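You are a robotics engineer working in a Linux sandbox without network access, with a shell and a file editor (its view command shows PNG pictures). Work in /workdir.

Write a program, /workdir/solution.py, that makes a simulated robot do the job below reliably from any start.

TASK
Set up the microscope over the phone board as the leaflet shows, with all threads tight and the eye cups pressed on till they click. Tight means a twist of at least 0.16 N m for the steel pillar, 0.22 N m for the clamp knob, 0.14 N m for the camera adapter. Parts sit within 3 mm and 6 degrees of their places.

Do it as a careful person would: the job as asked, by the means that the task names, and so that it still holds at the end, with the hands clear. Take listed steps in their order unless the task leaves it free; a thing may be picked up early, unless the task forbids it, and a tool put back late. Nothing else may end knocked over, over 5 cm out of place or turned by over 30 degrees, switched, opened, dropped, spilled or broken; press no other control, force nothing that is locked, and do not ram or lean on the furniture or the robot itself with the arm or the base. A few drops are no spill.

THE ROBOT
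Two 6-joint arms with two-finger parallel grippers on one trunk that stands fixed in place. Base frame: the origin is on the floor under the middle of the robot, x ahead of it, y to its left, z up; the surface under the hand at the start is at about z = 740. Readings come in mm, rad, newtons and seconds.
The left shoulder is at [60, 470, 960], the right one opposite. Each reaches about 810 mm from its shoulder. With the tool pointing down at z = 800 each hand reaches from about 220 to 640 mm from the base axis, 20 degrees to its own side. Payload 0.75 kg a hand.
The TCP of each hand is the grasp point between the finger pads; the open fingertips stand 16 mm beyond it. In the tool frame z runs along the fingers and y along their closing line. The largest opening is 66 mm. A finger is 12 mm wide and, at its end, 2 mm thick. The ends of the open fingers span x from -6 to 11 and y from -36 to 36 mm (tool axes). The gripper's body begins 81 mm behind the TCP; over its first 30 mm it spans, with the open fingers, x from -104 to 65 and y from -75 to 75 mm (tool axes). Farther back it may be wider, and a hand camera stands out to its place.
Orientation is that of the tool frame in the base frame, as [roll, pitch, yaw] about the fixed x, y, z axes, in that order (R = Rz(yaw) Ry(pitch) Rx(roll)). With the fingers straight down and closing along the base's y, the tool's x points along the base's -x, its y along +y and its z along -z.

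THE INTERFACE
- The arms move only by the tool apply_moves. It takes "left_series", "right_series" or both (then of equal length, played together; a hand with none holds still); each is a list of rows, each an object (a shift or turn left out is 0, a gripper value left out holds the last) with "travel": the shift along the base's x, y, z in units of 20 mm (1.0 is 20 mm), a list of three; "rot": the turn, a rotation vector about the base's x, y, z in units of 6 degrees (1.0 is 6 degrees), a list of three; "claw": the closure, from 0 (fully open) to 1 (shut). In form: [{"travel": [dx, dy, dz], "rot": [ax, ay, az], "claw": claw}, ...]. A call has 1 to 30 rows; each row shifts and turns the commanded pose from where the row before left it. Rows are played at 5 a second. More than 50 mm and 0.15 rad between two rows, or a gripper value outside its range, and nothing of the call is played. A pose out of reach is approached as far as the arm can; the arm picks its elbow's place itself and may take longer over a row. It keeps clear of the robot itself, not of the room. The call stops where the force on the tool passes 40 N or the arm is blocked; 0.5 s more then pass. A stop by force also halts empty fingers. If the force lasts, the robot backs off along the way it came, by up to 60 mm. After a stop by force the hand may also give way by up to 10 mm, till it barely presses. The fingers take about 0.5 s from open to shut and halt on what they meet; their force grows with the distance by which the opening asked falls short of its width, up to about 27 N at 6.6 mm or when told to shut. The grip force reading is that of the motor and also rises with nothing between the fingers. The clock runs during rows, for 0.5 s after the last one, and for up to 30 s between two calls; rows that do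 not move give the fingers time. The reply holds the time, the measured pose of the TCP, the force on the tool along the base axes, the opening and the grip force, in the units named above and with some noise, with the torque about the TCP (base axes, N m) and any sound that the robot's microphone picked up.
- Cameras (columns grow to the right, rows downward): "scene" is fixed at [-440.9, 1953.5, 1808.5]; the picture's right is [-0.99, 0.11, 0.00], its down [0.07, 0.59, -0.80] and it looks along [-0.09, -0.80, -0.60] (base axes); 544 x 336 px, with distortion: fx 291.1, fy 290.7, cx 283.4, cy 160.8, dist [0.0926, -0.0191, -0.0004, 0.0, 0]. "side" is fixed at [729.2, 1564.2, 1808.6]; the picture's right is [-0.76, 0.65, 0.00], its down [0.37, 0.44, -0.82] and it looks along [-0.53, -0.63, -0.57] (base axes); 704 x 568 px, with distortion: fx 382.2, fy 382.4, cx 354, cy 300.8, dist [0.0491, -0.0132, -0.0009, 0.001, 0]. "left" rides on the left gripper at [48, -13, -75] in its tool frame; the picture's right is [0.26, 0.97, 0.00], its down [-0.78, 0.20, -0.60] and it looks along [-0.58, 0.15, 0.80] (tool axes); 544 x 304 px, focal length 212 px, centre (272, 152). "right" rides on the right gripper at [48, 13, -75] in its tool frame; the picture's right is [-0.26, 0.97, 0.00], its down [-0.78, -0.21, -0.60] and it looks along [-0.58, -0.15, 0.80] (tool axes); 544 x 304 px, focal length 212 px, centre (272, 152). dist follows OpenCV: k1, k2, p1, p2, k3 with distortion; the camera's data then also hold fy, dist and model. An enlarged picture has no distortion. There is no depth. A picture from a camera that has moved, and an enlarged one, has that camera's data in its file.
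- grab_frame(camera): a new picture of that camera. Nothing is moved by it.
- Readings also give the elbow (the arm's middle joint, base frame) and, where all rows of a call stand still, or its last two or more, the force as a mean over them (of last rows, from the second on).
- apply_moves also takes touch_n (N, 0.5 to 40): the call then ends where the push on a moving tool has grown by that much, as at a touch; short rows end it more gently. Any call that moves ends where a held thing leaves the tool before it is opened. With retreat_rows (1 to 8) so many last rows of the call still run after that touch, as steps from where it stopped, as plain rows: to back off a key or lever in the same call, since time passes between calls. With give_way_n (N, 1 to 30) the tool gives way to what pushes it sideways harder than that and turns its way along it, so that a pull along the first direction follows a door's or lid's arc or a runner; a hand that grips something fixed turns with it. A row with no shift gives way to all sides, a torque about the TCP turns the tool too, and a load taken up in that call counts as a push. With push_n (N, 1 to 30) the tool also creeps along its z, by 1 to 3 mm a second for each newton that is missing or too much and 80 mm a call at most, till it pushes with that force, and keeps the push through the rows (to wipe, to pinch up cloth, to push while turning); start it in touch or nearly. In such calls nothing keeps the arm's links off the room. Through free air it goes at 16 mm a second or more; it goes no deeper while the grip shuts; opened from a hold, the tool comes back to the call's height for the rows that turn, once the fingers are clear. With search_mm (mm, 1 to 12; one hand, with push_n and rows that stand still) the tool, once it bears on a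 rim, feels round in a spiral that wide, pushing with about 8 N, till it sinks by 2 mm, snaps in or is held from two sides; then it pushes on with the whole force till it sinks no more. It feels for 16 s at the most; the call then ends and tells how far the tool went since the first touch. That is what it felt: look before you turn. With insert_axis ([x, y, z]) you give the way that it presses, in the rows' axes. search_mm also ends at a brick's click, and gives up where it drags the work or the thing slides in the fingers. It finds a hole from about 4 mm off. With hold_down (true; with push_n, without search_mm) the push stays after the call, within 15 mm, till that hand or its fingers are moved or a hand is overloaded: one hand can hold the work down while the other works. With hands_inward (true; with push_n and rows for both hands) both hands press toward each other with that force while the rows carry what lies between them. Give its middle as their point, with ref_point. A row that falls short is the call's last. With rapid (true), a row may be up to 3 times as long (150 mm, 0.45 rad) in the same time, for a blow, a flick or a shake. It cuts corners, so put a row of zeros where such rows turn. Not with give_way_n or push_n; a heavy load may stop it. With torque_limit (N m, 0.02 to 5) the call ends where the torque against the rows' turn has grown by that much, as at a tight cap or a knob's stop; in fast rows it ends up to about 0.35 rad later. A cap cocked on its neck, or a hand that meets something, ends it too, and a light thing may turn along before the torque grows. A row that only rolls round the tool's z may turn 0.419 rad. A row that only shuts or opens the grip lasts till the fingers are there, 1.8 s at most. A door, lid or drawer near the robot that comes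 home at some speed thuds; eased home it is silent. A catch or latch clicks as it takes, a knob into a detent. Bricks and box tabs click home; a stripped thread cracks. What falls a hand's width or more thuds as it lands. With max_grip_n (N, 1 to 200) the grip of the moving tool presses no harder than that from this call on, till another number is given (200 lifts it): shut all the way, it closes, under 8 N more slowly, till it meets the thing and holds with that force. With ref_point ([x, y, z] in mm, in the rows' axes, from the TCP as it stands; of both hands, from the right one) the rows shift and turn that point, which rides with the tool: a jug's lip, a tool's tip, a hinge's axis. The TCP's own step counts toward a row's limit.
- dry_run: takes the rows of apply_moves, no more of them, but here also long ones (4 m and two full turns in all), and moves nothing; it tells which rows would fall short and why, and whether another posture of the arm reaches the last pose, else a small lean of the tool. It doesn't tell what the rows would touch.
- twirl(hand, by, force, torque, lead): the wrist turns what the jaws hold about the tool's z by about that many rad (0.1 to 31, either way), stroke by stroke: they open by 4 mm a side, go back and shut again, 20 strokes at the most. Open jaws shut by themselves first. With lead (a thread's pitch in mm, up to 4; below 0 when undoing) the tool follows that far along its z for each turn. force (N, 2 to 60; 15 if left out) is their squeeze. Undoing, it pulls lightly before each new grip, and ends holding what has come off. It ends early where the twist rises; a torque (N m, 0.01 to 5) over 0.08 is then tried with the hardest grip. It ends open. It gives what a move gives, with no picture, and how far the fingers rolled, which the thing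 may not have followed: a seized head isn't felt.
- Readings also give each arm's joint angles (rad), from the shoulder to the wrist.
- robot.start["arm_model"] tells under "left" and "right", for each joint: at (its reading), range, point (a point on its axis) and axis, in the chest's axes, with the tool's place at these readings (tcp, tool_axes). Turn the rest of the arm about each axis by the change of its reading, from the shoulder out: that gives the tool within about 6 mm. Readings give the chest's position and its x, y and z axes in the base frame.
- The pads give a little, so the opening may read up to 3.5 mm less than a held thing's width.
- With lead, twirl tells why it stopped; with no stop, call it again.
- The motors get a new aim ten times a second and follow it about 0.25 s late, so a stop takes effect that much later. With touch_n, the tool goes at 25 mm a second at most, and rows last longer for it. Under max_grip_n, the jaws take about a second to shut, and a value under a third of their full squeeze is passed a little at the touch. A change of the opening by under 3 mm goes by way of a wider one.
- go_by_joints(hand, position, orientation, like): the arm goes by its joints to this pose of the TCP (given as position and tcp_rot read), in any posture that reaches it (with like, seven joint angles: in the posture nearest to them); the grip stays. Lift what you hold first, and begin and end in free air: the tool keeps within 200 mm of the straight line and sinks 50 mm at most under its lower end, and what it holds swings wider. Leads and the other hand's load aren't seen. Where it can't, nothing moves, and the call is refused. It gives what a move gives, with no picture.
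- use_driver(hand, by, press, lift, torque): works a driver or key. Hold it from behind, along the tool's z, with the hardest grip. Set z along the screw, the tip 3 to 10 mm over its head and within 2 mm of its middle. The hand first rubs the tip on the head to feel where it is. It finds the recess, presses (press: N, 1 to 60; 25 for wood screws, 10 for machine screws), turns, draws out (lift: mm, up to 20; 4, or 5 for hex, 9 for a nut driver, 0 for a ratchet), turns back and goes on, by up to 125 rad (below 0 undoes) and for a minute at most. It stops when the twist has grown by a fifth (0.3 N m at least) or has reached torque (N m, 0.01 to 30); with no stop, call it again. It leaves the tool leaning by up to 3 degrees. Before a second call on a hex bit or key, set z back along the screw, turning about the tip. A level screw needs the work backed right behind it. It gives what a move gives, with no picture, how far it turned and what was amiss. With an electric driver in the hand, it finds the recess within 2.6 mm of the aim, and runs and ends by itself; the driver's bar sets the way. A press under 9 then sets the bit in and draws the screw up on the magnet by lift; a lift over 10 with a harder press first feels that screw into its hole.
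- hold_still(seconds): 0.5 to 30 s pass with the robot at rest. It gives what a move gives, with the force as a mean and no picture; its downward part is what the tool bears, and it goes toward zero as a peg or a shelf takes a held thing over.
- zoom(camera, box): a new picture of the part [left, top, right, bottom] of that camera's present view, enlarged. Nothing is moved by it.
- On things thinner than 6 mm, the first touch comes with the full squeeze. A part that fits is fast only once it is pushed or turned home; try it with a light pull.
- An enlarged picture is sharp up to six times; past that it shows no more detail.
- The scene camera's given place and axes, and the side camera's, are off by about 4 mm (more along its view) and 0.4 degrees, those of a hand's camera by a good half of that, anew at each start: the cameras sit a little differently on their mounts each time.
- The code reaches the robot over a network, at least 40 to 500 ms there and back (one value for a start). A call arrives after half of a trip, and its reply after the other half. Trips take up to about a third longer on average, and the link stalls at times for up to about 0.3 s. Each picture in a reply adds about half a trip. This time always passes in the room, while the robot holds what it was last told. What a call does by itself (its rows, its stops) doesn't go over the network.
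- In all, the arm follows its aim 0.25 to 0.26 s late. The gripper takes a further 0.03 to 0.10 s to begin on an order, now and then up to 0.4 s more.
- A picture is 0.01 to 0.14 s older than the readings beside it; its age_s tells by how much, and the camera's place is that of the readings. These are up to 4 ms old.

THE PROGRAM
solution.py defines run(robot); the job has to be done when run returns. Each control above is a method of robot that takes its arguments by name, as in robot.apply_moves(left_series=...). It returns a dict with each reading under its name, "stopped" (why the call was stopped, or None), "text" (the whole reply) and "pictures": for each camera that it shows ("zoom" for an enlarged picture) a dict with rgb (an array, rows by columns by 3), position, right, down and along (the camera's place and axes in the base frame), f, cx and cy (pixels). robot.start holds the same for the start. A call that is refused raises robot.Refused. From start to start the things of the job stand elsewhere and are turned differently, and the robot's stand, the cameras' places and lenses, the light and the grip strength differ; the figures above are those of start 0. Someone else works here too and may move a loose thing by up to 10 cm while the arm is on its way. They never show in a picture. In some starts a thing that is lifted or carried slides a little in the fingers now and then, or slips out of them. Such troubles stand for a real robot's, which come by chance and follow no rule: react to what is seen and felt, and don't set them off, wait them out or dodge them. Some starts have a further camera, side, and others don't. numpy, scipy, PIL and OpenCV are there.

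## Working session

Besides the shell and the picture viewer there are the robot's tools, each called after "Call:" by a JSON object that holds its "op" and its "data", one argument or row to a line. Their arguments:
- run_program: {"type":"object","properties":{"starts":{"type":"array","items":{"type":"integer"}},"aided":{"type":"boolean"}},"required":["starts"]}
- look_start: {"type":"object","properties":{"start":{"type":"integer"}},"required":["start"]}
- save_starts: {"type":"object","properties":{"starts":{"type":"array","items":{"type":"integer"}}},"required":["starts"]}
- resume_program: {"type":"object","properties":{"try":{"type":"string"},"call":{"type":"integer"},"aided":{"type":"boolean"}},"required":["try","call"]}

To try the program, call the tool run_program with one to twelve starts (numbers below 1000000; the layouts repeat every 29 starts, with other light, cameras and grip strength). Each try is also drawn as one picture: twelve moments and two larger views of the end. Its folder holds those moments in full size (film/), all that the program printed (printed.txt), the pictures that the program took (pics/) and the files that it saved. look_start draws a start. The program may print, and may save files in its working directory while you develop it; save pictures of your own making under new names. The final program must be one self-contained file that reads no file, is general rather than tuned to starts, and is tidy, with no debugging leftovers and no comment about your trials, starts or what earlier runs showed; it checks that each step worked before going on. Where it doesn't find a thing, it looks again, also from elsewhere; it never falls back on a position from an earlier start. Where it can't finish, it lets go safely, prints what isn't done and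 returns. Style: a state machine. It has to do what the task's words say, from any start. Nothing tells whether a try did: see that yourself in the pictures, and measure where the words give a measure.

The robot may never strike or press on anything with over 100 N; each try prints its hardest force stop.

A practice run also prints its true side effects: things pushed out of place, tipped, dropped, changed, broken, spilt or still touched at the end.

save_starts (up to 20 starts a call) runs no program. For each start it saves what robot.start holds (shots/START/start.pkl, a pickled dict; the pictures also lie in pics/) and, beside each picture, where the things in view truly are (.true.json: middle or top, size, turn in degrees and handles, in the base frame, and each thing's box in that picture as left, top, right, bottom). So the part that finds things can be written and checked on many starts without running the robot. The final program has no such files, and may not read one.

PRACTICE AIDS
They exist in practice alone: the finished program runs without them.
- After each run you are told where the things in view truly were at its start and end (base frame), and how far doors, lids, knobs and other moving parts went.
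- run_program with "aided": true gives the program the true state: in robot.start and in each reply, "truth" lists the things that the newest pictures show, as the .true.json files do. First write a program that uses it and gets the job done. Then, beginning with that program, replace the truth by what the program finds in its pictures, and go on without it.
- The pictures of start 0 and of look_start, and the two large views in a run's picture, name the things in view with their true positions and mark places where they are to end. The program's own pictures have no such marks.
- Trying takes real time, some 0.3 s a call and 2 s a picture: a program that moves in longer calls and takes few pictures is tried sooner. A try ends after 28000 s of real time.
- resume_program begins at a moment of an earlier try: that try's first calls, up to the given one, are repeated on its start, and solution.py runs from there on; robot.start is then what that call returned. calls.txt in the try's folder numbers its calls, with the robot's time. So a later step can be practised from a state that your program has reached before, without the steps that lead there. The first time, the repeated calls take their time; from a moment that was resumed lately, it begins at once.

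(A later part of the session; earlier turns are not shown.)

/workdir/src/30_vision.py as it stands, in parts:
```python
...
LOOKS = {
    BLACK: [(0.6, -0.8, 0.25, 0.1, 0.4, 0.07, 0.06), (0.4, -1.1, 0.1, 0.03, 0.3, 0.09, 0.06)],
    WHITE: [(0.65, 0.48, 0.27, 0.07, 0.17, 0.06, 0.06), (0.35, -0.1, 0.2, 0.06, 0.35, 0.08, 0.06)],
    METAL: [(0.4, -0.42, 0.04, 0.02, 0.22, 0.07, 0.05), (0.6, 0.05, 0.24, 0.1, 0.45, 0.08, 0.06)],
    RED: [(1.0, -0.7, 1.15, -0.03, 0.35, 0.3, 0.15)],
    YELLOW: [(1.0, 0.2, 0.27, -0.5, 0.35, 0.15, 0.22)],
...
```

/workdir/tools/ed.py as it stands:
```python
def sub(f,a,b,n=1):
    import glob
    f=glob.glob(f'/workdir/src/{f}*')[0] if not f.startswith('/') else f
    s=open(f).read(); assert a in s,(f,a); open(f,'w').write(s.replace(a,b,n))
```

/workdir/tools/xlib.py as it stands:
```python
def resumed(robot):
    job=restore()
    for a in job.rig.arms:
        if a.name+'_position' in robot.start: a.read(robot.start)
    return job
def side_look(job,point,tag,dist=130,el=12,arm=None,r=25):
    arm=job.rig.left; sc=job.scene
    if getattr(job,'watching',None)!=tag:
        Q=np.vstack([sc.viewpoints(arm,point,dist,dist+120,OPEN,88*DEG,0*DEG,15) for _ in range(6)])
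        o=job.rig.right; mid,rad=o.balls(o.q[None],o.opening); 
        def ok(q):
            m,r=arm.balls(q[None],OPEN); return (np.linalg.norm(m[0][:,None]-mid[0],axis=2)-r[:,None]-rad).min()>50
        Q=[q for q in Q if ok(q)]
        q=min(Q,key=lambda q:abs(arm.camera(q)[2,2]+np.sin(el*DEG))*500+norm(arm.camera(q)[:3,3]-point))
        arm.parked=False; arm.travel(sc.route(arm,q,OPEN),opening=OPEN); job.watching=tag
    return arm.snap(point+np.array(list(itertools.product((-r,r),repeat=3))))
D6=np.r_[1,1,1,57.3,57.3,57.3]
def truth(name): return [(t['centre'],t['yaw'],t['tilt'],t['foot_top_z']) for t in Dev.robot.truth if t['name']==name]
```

```bash
cd /workdir; cat src/90_job.py
```

```text
# --------------------------------------------------------------------------
# The job
# --------------------------------------------------------------------------

class Step:
    """One part of the leaflet: `on` is the number of the step that brings its host, or None for the base."""

    def __init__(self, name, on, seat, rise, **fit):
        self.name, self.on, self.seat, self.rise, self.fit = name, on, seat, rise, fit
        self.thing, self.done, self.fast = None, False, False


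def leaflet():
    return [
        Step("stage mat", None, shift(STAGE_X, 0, PLATE), 3),
        Step("phone board", 0, shift(0, 0, 8), 1.2),
        Step("spot lamp", None, shift(STAGE_X, SOCKET_Y, SOCKET_FLOOR) @ turn_z(-90 * DEG), 15.3),
        Step("spot lamp", None, shift(STAGE_X, -SOCKET_Y, SOCKET_FLOOR) @ turn_z(90 * DEG), 15.3),
        Step("steel pillar", None, shift(STUD_X, 0, PLATE), 14.2, catch=6.3, pitch=1.5, twist=0.16),
        Step("red collar", 4, shift(0, 0, 95.3), 64, tip=13.7),
        Step("focus arm", 4, shift(0, 0, 120.3), 39, tip=13.7),
        Step("brass washer", 4, shift(0, 0, 160.3), 12.7),
        Step("clamp knob", 4, shift(0, 0, 165.3), 8.5, catch=6.9, pitch=1.25, twist=0.22),
        Step("microscope head", 6, shift(RING_X, 0, -26), 44),
        Step("camera adapter", 9, shift(PORT_X, 0, 110), 8.2, catch=4.2, pitch=1.5, twist=0.14),
        Step("blue camera", 10, shift(0, 0, 14), 20),
        Step("eyepiece", 9, TUBES[0] @ shift(0, 0, -23), 23),
        Step("eyepiece", 9, TUBES[1] @ shift(0, 0, -23), 23),
        Step("eye cup", 12, shift(0, 0, 44), 6, click=True),
        Step("eye cup", 13, shift(0, 0, 44), 6, click=True),
    ]


BOARD, HEAD, ADAPTER = 1, 9, 10
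WORKPLACE = table_grid(35, (215, -660), (740, 450)).reshape(-1, 3)


class Job:
    """A state machine: each state is a method that returns the name of the next one."""

    PATIENCE = 7

    def __init__(self, robot):
        self.rig, self.scene, self.steps = Rig(robot), Scene(), leaflet()
        self.planner, self.hands = Planner(self.rig, self.scene), Hands(self.scene)
        self.state, self.calibration, self.bare, self.step, self.leg = "find_base", None, None, None, None
        self.edges, self.cleared, self.shaken = None, False, False
        self.alignments, self.mishaps, self.clicks = 0, 0, 0

    def run(self):
        while self.state:
            self.advance()

    def advance(self):
        try:
            self.state = getattr(self, self.state)()
        except Trouble as trouble:
            print(f"In the state '{self.state}': {trouble}.")
            note("TROUBLE", self.state, trouble)  # DEV
            self.mishaps += 1
            if self.mishaps > self.PATIENCE:
                self.state = {"give_up": "finish", "finish": None}.get(self.state, "give_up")
            elif self.leg and self.state != "finish":
                self.state = "recover"

    def find_base(self):
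        rig, scene, arm = self.rig, self.scene, self.rig.right
        scene.blocks = [block((185, -900, 700), (900, 900, 915)), block((680, -900, 700), (1000, 900, 1030)),
                        block((-200, -900, 700), (1000, -610, 1600))]
        for each in rig.arms:
            each.sync()
        for spot in ((480, -110), (440, -250), (440, 20), (560, -110)):
            scene.go(arm, self.nearest_view(arm, scene.viewpoints(arm, np.r_[spot, TABLE], 310, 370, OPEN)), OPEN)
            picture = arm.snap()
            start = picture.T
            search = Search([picture], [], np.array([185.0, -700.0]))
            for _, T, _ in search.candidates("base", RESTS["base"], nearer_than(700), 4):
                self.scene.base, picture.T = Thing("base", T), start
                self.calibration = Calibration(rig, self.scene.base)
                if self.calibration.learn(arm, picture):
                    return "calibrate"
        raise Trouble("the base was not found")

    @staticmethod
    def nearest_view(arm, postures):
        if not len(postures):
            raise Trouble(f"the {arm.name} arm has nowhere to look from")
        return min(postures, key=lambda q: norm((q - arm.goal) * LEVERS) + 1500 * arm.camera(q)[2, 2])

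    def calibrate(self):
        scene, calibration = self.scene, self.calibration
        for arm in self.rig.arms:
            for _ in range(14):
                postures = scene.viewpoints(arm, self.scene.base.middle, 240, 380, OPEN, 55 * DEG)
                scene.go(arm, calibration.most_telling(arm, postures), OPEN)
                calibration.learn(arm, arm.snap(self.scene.base.corners(10 if calibration.count(arm) > 2 else 45)))
                if calibration.count(arm, fingers=True) < 2:
                    calibration.learn_fingers(arm, arm.snap(box=[136, 40, 408, 192]))
                if calibration.count(arm) >= 7:
                    break
            else:
                raise Trouble(f"the {arm.name} arm could not be calibrated")
            note(arm.name, arm.errors[:6] / DEG, arm.errors[6:12], arm.errors[12:] / DEG, self.scene.base.T[:2, 3], heading(self.scene.base.T) / DEG)  # DEV
        scene.things = [scene.base]
        return "survey"

    def scan(self, cells, screens=()):
        """Pictures that between them show these cells of the table, past the things that may screen them."""
        pictures, left = [], np.ones(len(cells), bool)
        for arm in sorted(self.rig.arms, key=lambda each: each.parked):
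            other = [each for each in self.rig.arms if each is not arm][0]
            own = np.linalg.norm(cells - arm.shoulder, axis=1) < np.linalg.norm(cells - other.shoulder, axis=1) + 60
            lens = self.rig.blank(EYE, finger_bodies(inv(arm.mount()), 0), 152)
            for _ in range(8):
                wanted = cells[left & own]
                if not len(wanted):
                    break
                targets = wanted[self.scene.random.choice(len(wanted), 4)]
                postures = np.vstack([self.scene.viewpoints(arm, t, 280, 400, 0, 45 * DEG, 22 * DEG)[:40] for t in targets])
                shown = [self.shown(lens, arm.camera(q), cells, screens) for q in postures]
                gains = [(s & left).sum() - norm((q - arm.goal) * LEVERS) / 150 for s, q in zip(shown, postures)]
                if not shown or not (shown[np.argmax(gains)] & left & own).any():
                    break
                self.scene.go(arm, postures[np.argmax(gains)], 0)
                pictures += [arm.snap(box=[u, 0, u + 272, 152]) for u in (0, 272)]
                left &= ~shown[np.argmax(gains)]
                note("scan", arm.name, left.sum(), (left & own).sum())  # DEV
                if (left & own).sum() < 0.02 * len(cells):
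                    break
        return pictures

    @staticmethod
    def shown(lens, camera, cells, screens):
        good = np.ones(len(cells), bool)
        for points in (cells, cells + 40 * UP):
            local = apply(inv(camera), points)
            pixels = lens.project(local)
            good &= (local[:, 2] > 50) & lens.inside(pixels, 8) & (lens.sample(lens.clear * 1.0, pixels[:, None] / 2)[:, 0, 0] > 0.9)
        good &= (np.linalg.norm(local, axis=1) < 520) & (unit(camera[:3, 3] - cells)[:, 2] > 0.6)
        for thing in screens if good.any() else ():
            back = inv(thing.T)
            good &= ~thing.shape.hides(apply(back, camera[:3, 3]), apply(back, cells + 8 * UP))
        return good

    def survey(self):
        scene = self.scene
        missing = Counter([step.name for step in self.steps] + ["leaflet", "lamp holder"])
        missing -= Counter(thing.name for thing in scene.things)
        pictures = self.scan(WORKPLACE)
        save_survey(pictures)  # DEV
        search = Search(pictures, scene.things, self.edges)
        found = search.find(list(missing.elements()), max(0.52 - 0.03 * self.mishaps, 0.43))
        scene.things, self.edges = scene.things + found, search.low
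        missing -= Counter(thing.name for thing in found)
        if set(missing) & set(HOLDS) or ("leaflet" in missing and not self.mishaps):
            raise Trouble("not yet found: " + ", ".join(missing))
        scene.blocks = search.blocks() + scene.blocks[1:2] * ("leaflet" in missing)
        self.bare = search.cells[cv2.erode(search.bare.astype(np.uint8), np.ones((13, 13))) > 0][::3]
        self.bare, self.mishaps = self.bare[(self.bare[:, :2] > self.edges + 35).all(1)], 0
        note("blocks", [np.r_[b.shape.low[:2], b.shape.high[:2]].astype(int).tolist() for b in self.scene.blocks])  # DEV
        return "clear"

    def loose(self):
        """The parts that still lie on the table."""
        return [thing for thing in self.scene.things if thing.name in HOLDS and not thing.host]

    def in_the_way(self, thing, built):
        """The part that has to be moved now so that this one can be taken when its turn comes."""
        def cost(obstacles):
            return self.planner.costs(thing, Place(thing.T), obstacles).min()
        names, around = [step.name for step in self.steps], self.scene.obstacles(thing)
        turn, others = names.index(thing.name), [other for other in self.loose() if other is not thing]
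        gone = [other for other in others if names.index(other.name) <= turn]
        later = cost([body for body in around if body not in gone] + built[:turn])
        others.sort(key=lambda other: norm(other.middle - thing.middle))
        for k, mover in enumerate([thing] + others[:4] if later > 7 else []):
            if cost([body for body in around if body not in others[:k]]) + 6 < later:
                return mover

    def layout(self):
        """Each step's part where the leaflet has it."""
        built = []
        for step in self.steps:
            built.append(Thing(step.name, (self.scene.base if step.on is None else built[step.on]).T @ step.seat))
        return built

    def clear(self):
        """Moves parts aside that the growing stand or a neighbour would put out of reach."""
        built = self.layout()
        for thing in self.loose():
            mover = self.in_the_way(thing, built)
            if mover:
                self.step = next(step for step in self.steps if step.name == mover.name and not step.done)
                target = Place(self.step.seat, built[self.step.on] if self.step.on is not None else self.scene.base,
                               self.step.rise)
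                away = np.min([np.linalg.norm(self.bare - T[:3, 3], axis=1) for T in (thing.T, built[4].T)], axis=0)
                cost, self.leg = self.planner.plan(mover, Place(mover.T), target, self.bare[away > 190], False)
                if np.isfinite(cost):
                    note(*self.leg.info, "aside for", thing.name)  # DEV
                    return "take"
        self.cleared = True
        return "plan"

    def place_of(self, step):
        host = self.scene.base if step.on is None else self.steps[step.on].thing
        return Place(step.seat, host, step.rise, **step.fit)

    def plan(self):
        """Chooses the next carry."""
        steps, self.leg = [step for step in self.steps if not step.done], None
        limit = 1.5 if self.steps[ADAPTER].done and not self.steps[ADAPTER + 1].done else 8.0 if steps else 2.1
        if self.steps[ADAPTER].done and self.alignments < 5 and self.astray() > limit + 0.2 * self.alignments:
            return "align"
        if self.shaken and self.step.done:
            return "review"
        if not steps:
            return "finish"
        if not self.cleared:
            return "clear"
        steps = [step for step in steps if step.name == steps[0].name]
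        free = [t for t in self.scene.named(steps[0].name) if not any(t is step.thing for step in self.steps)]
        pairs = [(step, step.thing) for step in steps if step.thing] or list(itertools.product(steps, free))
        ways = [self.way(*pair) for pair in pairs]
        costs = [cost + self.sequel(*pair, pairs) for (cost, _), pair in zip(ways, pairs)]
        self.step = pairs[np.argmin(costs)][0]
        if not np.isfinite(min(costs)):
            self.planner.daring += 1
            raise Trouble(f"no way was found to bring the {self.step.name} to its place")
        self.leg = ways[np.argmin(costs)][1]
        self.step.thing = self.leg.thing
        note(*self.leg.info)  # DEV
        return "seize" if self.engaged(self.step, self.leg.thing) else "take"

    def way(self, step, thing):
        source = Place(thing.seat, thing.host, step.rise, **step.fit) if thing.host else Place(thing.T)
        return self.planner.plan(thing, source, self.place_of(step), self.bare, self.engaged(step, thing) or None)

    def sequel(self, step, thing, pairs):
        """The cost of bringing a part's twin to the other place, once this one is built in."""
        for other_step, twin in pairs:
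            if other_step is not step and twin is not thing:
                last = thing.T
                self.scene.mount(thing, self.place_of(step).host, step.seat)
                cost = self.way(other_step, twin)[0]
                thing.T, thing.host, thing.seat = last, None, None
                return min(cost, 100)
        return 0

    def engaged(self, step, thing):
        """Whether the part has been turned into its thread."""
        if not (thing.host and thing.turned):
            return False
        return thing.turned < 4 * np.pi or offset(step.seat, thing.seat)[2] < self.place_of(step).catch - 1.5

    def take(self):
        self.hands.take(self.leg)
        return "hover"

    def seize(self):
        leg = self.leg
        leg.pick = leg.put
        leg.goal = self.hands.seize(leg) @ inv(leg.thing.seat) @ leg.target.seat @ leg.put
        leg.arm.held.weight = 0.0
        return "screw"

    def hover(self):
        self.hands.hover(self.leg)
        return "put"

    def put(self):
        leg, self.clicks = self.leg, self.rig.clicks
        if not leg.target.host:
            self.hands.lower(leg)
            return "release"
        self.hands.insert(leg)
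        self.scene.mount(leg.thing, leg.target.host, leg.target.seat)
        return "screw" if leg.target.twist else "press" if leg.target.click else "release"

    def screw(self):
        Screwing(self.hands, self.leg).run()
        self.leg.fast = True
        return "release"

    def press(self):
        self.leg.fast = self.hands.press(self.leg, self.clicks)
        return "release"

    def release(self):
        leg = self.leg
        self.hands.let_go(leg)
        if leg.target.then is not leg.target:
            return "seek"
        if not leg.target.host:
            self.hands.eyes.on_table(leg.arm, leg.thing)
            return "plan"
        self.scene.mount(leg.thing, leg.target.host, leg.target.seat)
        return "check"

    def check(self):
        leg, eyes = self.leg, self.hands.eyes
        picture = leg.arm.snap(leg.thing.corners(25))
        if leg.target.twist or leg.target.click:
            eyes.find_stand(leg.arm)
        if not self.judge(eyes.seat(leg.arm, picture, leg.thing, spread(1.5, 3, 2, 3))):
            raise Trouble(f"the {leg.thing.name} does not seem to sit right")
        return "plan"

    def judge(self, seat):
        """Tells whether the part sits in the leg's place. A step is done once its part sits and is fast."""
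        leg, step = self.leg, self.step
        miss = offset(leg.target.seat, seat)
        note("CHECK", leg.thing.name, miss * D6, truth(leg.thing.name)[-1:])  # DEV
        sits = (leg.thing.host is leg.target.host and norm(miss[:2]) < 2.8 and -3 < miss[2] < 1.9
                and norm(miss[3:5]) < 4 * DEG and (abs(miss[5]) < 4.5 * DEG or leg.thing.name in SWIVELS))
        if not sits:
            self.scene.mount(leg.thing, leg.thing.host, seat)
        elif leg.target.seat is step.seat and (leg.fast or leg.target.click or self.mishaps > 3):
            step.done, step.fast = True, leg.fast
            self.mishaps = self.alignments = self.planner.daring = 0
        return sits

    def astray(self):
        """How far the head and its eye cups are from their places over the base, at worst."""
        points = [(0, 0, 0), (RING_X / 3, 0, 0)] + [apply(tube, (0, 0, 32)) for tube in TUBES]
        misses = apply(self.steps[HEAD].thing.T, points) - apply(self.layout()[HEAD].T, points)
        return np.linalg.norm(misses, axis=1).max()

    def align(self):
        head, self.alignments = self.steps[HEAD], self.alignments + 1
        place = Place(inv(self.scene.base.T) @ self.layout()[HEAD].T, self.scene.base)
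        self.leg = self.planner.guide(head.thing, place)
        self.hands.align(self.leg)
        for step in (self.steps[head.on], head):
            self.scene.mount(step.thing, step.thing.host, step.seat)
        self.hands.eyes.find_stand(self.leg.arm)
        note("ALIGNED", self.astray(), np.array([heading(t.T) / DEG for t in (self.scene.base, self.steps[6].thing, head.thing)]), truth("focus arm"), truth("microscope head"))  # DEV
        return "plan"

    def recover(self):
        """Gets the hand clear after a mishap. A part that is still held is tried again, and then put
        down to be taken anew; any other is looked for."""
        leg, hands = self.leg, self.hands
        hands.withdraw(leg)
        if hands.carries(leg):
            hands.eyes.find_stand(leg.arm)
            leg.tries += 1
            if not leg.target.host:
                self.bare = self.bare[np.linalg.norm(self.bare[:, :2] - leg.target.T[:2, 3], axis=1) > 60]
            if leg.tries > 1 or not leg.target.host:
                self.planner.failures.append((leg.arm, leg.goal @ leg.hold.T @ shift(0, 0, -BACK)))
                self.leg = self.planner.aside(leg, self.bare)
            return "hover"
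        self.planner.failures.append((leg.arm, leg.source.T @ leg.pick @ leg.hold.T @ shift(0, 0, -BACK)))
        foot = (inv(leg.target.T) @ leg.thing.T)[:3, 3]
        arrived = leg.target.host and norm(foot[:2]) < 12 and foot[2] < leg.target.over + 8
        return "inspect" if leg.thing.host or arrived else "seek"

    def review(self):
        """Has the board inspected, since a falling part may have knocked it out of its place."""
        step = self.step = self.steps[BOARD]
        place, step.done, self.shaken = self.place_of(step), False, False
        self.leg = Leg(step.thing, self.rig.right, HOLDS[step.name][0], place, EYE, place, EYE)
        return "inspect"

    def inspect(self):
        """Takes a second look at a part that should be on the stand."""
        leg, eyes, last = self.leg, self.hands.eyes, self.leg.thing.T
        eyes.find_stand(leg.arm)
        if leg.thing is self.steps[HEAD].thing and self.steps[HEAD].done:
            return "plan"
        if not leg.thing.host:
            self.scene.mount(leg.thing, leg.target.host, leg.target.seat)
        for play in (spread(1.5, 3, 2, 3), spread(4, 7, 6, 8)):
            with contextlib.suppress(Lost):
                picture = eyes.view(leg.arm, [leg.thing], 130, 230, 30)
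                if self.judge(eyes.seat(leg.arm, picture, leg.thing, play)) or self.step.rise > 4:
                    return "plan"
        self.scene.mount(leg.thing, None, None)
        leg.thing.T = last
        return "seek"

    def seek(self):
        """Finds a part that was moved or has fallen. The board may have been moved with its rest."""
        scene, thing, target = self.scene, self.leg.thing, self.leg.target
        blocks, things, top = scene.blocks, scene.things, thing.shape.high[2]
        rests = [t for t in scene.named("board rest") if norm(apply(t.T, 12 * UP) - thing.T[:3, 3]) < 4]
        scene.blocks = blocks + [block((-125, -125, 0), (125, 125, top if top > 85 else 45), shift(*thing.middle[:2], TABLE))]
        scene.things = [t for t in things if t is not thing and t not in rests]
        try:
            found = self.hunt(thing)
        finally:
            scene.blocks, scene.things = blocks, things
        near = within(110, scene.base.middle)(np.array([thing.middle, found.middle])).any()
        thing.T, self.cleared, self.shaken = found.T, False, self.shaken or (near and self.steps[BOARD].done)
        if rests and abs(thing.T[2, 3] - TABLE - 12) < 3:
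            rests[0].T = thing.T @ shift(0, 0, -12)
        if target.host and norm(thing.T[:3, 3] - target.T[:3, 3]) < 3:
            seat = inv(target.host.T) @ thing.T
            scene.mount(thing, target.host, target.seat)
            if not self.judge(seat):
                scene.mount(thing, None, None)
        return "plan"

    def hunt(self, thing):
        """Looks round the part's last place first and then all over the table, and closely wherever it may be."""
        scene, pictures, visited = self.scene, [], []
        tall = [t for t in scene.things if t.corners()[:, 2].max() > TABLE + 60]
        cells = ground(WORKPLACE[(WORKPLACE[:, :2] > self.edges).all(1)], scene.things)
        cells = cells[scene.gaps(cells[:, None] + 12 * UP, 0.0, scene.things).min(0) > 6]
        if within(200, scene.base.middle)(thing.middle):
            self.hands.eyes.find_stand(self.leg.arm)
        for reach, least in ((140, 0.42), (260, 0.42), (1000, 0.25)):
            near = within(reach, thing.middle)(cells)
            pictures, cells = pictures + self.scan(cells[near], tall), cells[~near]
            save_survey(pictures)  # DEV
            suspects = Hunt(pictures, scene.things, self.edges).suspects(thing.name, within(reach + 30, thing.middle), 3, 4)
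            note("SUSPECTS", [(t.middle, round(s, 2)) for t, s in suspects], truth(thing.name))  # DEV
            for suspect, share in suspects:
                if share > least and not any(within(20, middle)(suspect.middle) for middle in visited):
                    arm = min(self.rig.arms, key=lambda a: norm(a.shoulder - suspect.middle) + 150 * a.parked)
                    found = self.hands.eyes.identify(arm, suspect, self.edges)
                    if found:
                        return found
                    visited.append(suspect.middle)
        raise Trouble(f"the {thing.name} was not found again")

    def give_up(self):
        """Puts down what is held, if there is a place for it."""
        if self.leg:
            self.hands.withdraw(self.leg)
            if self.hands.carries(self.leg):
                leg = self.planner.aside(self.leg, self.bare)
                self.scene.go(leg.arm, leg.arm.solve(shift(0, 0, 25) @ leg.tool(0)))
                self.hands.lower(leg)
                self.hands.let_go(leg)
        return "finish"

    def finish(self):
        for arm in self.rig.arms:
            self.scene.park(arm)

    def report(self):
        left = [f"the {step.name} is not in its place" if not step.done else f"the {step.name} may not be fast"
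                for step in self.steps if not (step.done and step.fast)]
        if self.steps[ADAPTER].done and self.astray() > 3:
            left.append(f"the head stands {self.astray():.1f} mm off its place")
        print("Not done: " + "; ".join(left) + "." if left else "The microscope is set up.")


def run(robot):
    job = Job(robot)
    job.run()
    job.report()
```

```bash
cd /workdir; cat > /tmp/e.py <<'E'
from ed import sub
sub('30','''            materials[-1] = np.max([plane * cv2.dilate(np.uint8(self.expected == k), np.ones((5, 5)))
                                    for k, plane in enumerate(materials)], axis=0)
''','''            near = [cv2.dilate(np.uint8(self.expected == k), np.ones((5, 5))) for k in range(len(LOOKS))]
            materials[-1] = np.maximum(materials[-1], (materials[:-1] * near).max(0))
''')
E
cd tools; ./py /tmp/e.py || (cp /tmp/e.py ./_e.py; ./py _e.py); cat py; cat rp.py | head -60; cat hunt.py
```

```text
#!/bin/bash
"""offline replay: from rp import *; job=at('028_start9',392); job.advance() ..."""
import glob,pickle,sys,types,hashlib,re,os
import numpy as np,cv2
from PIL import Image
np.set_printoptions(precision=2,suppress=True,linewidth=170)
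S=types.ModuleType('sol'); sys.modules['sol']=S
for f in sorted(glob.glob('/workdir/src/*.py'))+['/workdir/tools/harness.py','/workdir/tools/xlib.py']:
    exec(compile(open(f).read(),f,'exec'),S.__dict__)
def calls(run):
    out=[]
    with open(f'/workdir/runs/{run}/calls.pkl','rb') as f:
        while True:
            try: out.append(pickle.load(f))
            except EOFError: return out
def first(run): return int(re.match(r'\[(\d+)',open(f'/workdir/runs/{run}/notes.txt').readline()).group(1))
def index(run):
    p=f'/workdir/runs/{run}/md5.pkl'
    if not os.path.exists(p):
        pickle.dump({hashlib.md5(np.ascontiguousarray(np.array(Image.open(f).convert('RGB')))).hexdigest():f for f in glob.glob(f'/workdir/runs/{run}/pics/*.png')},open(p,'wb'))
    return pickle.load(open(p,'rb'))
class End(BaseException): pass
class Fake:
    class Refused(Exception): pass
    def __init__(self,run,at):
        self.C,self.k0,self.ix=calls(run),first(run),index(run); self.k=at-self.k0; self.start=self.reply(0)
    def reply(self,k):
        r=self.C[k][2]
        if isinstance(r,str): raise self.Refused(r)
        r=dict(r); r['pictures']={n:{**p,'rgb':np.array(Image.open(self.ix[p['rgb']]).convert('RGB'))} for n,p in r['pictures'].items() if p['rgb'] in self.ix}
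        return r
    def __getattr__(self,name):
        def call(**kw):
            self.k+=1
            if self.k>=len(self.C) or self.C[self.k][0]!=name: raise End(f'call {self.k+self.k0}: {name}')
            return self.reply(self.k)
        return call
def at(run,call,quiet=False):
    run=run.replace('_','_start') if 'start' not in run else run
    os.makedirs('/tmp/rp',exist_ok=True); os.system('rm -rf /tmp/rp/*'); S.Dev.dir='/tmp/rp/'; S.Dev.shots=0; S.Dev.quiet=quiet; os.chdir('/tmp/rp')
    S.Logged._log=lambda self,n,kw,r: isinstance(r,dict) and (setattr(self,'truth',r.get('truth',self.truth)))
    fake=Fake(run,call); robot=S.Logged(fake)
    if call==0: return S.Job(robot)
    f=sorted(glob.glob(f'/workdir/runs/{run}/state_{call:04d}_*.pkl'),key=os.path.getmtime)[-1]
    return S.restore(open(f,'rb').read())
def notes(x=None):
    for l in open('/tmp/rp/notes.txt'):
        if not (x and re.search(x,l)) and 'head pan' not in l: print(re.sub(r' +',' ',l.rstrip())[:220])
def steps(job,n=1):
    try:
        for _ in range(n): job.advance()
    except End as e: print('END',e)
def mont(files,cols,out='/tmp/m.png'):
    ims=[cv2.imread(f) if isinstance(f,str) else f for f in files]
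    H=max(i.shape[0] for i in ims);W=max(i.shape[1] for i in ims); rows=(len(ims)+cols-1)//cols
    M=np.zeros((rows*H,cols*W,3),np.uint8)
    for k,im in enumerate(ims): M[k//cols*H:k//cols*H+im.shape[0],k%cols*W:k%cols*W+im.shape[1]]=im
    cv2.imwrite(out,M)
def show(cols,*ns): mont(['/tmp/rp/f%03d.jpg'%n for n in ns],cols)
"""hunt.py RUN CALL: stage 1 on a saved seek survey"""
from rp import *
import time
def pictures(f):
    out=[]
    for d in pickle.load(open(f,'rb')):
        rgb=cv2.imdecode(d['rgb'],1)
        out.append(S.Picture(dict(rgb=rgb,f=d['f'],cx=d['centre'][0]+.5,cy=d['centre'][1]+.5),d['T'],[S.Body(sh,T,1.0) for sh,T in zip(S.FINGERS.values(),d['blockers'])],d['tint']))
    return out
if __name__=='__main__':
  for run,call in eval(sys.argv[1]):
    d='/workdir/runs/'+run.replace('_','_start')
    c=min(int(f.split('_')[-2]) for f in glob.glob(d+'/state_*_seek.pkl') if int(f.split('_')[-2])>=call)
    job=at(run,c); f=sorted(f for f in glob.glob(d+'/survey*.pkl') if int(f[-8:-4])>c)[int(sys.argv[2]) if len(sys.argv)>2 else 0]
    thing=job.leg.thing; last=thing.middle; P=pictures(f); t=time.time()
    C=calls(run.replace('_','_start')); tr=[(x['centre'],x['yaw'],x['tilt']) for k in range(c,int(f[-8:-4])+1) if isinstance(C[k][2],dict) for x in C[k][2].get('truth',[]) if x['name']==thing.name]
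    print(run,c,thing.name,last,len(P),'truth',sorted(set(map(str,tr))))
    h=S.Hunt(P,[x for x in job.scene.things if x is not thing],job.edges); t1=time.time()
    R=h.suspects(thing.name,lambda cells: np.linalg.norm(cells[...,:2]-last[:2],axis=-1)<int(sys.argv[3]) if len(sys.argv)>3 else np.linalg.norm(cells[...,:2]-last[:2],axis=-1)<220,3,4)
    print('time %.1f %.1f'%(t1-t,time.time()-t1))
    for x,s in R[:6]: print('   ',x.middle,x.T[2,:3],'%.2f'%s,'%.0f'%h.score(thing.name,x.T[None])[0])
```

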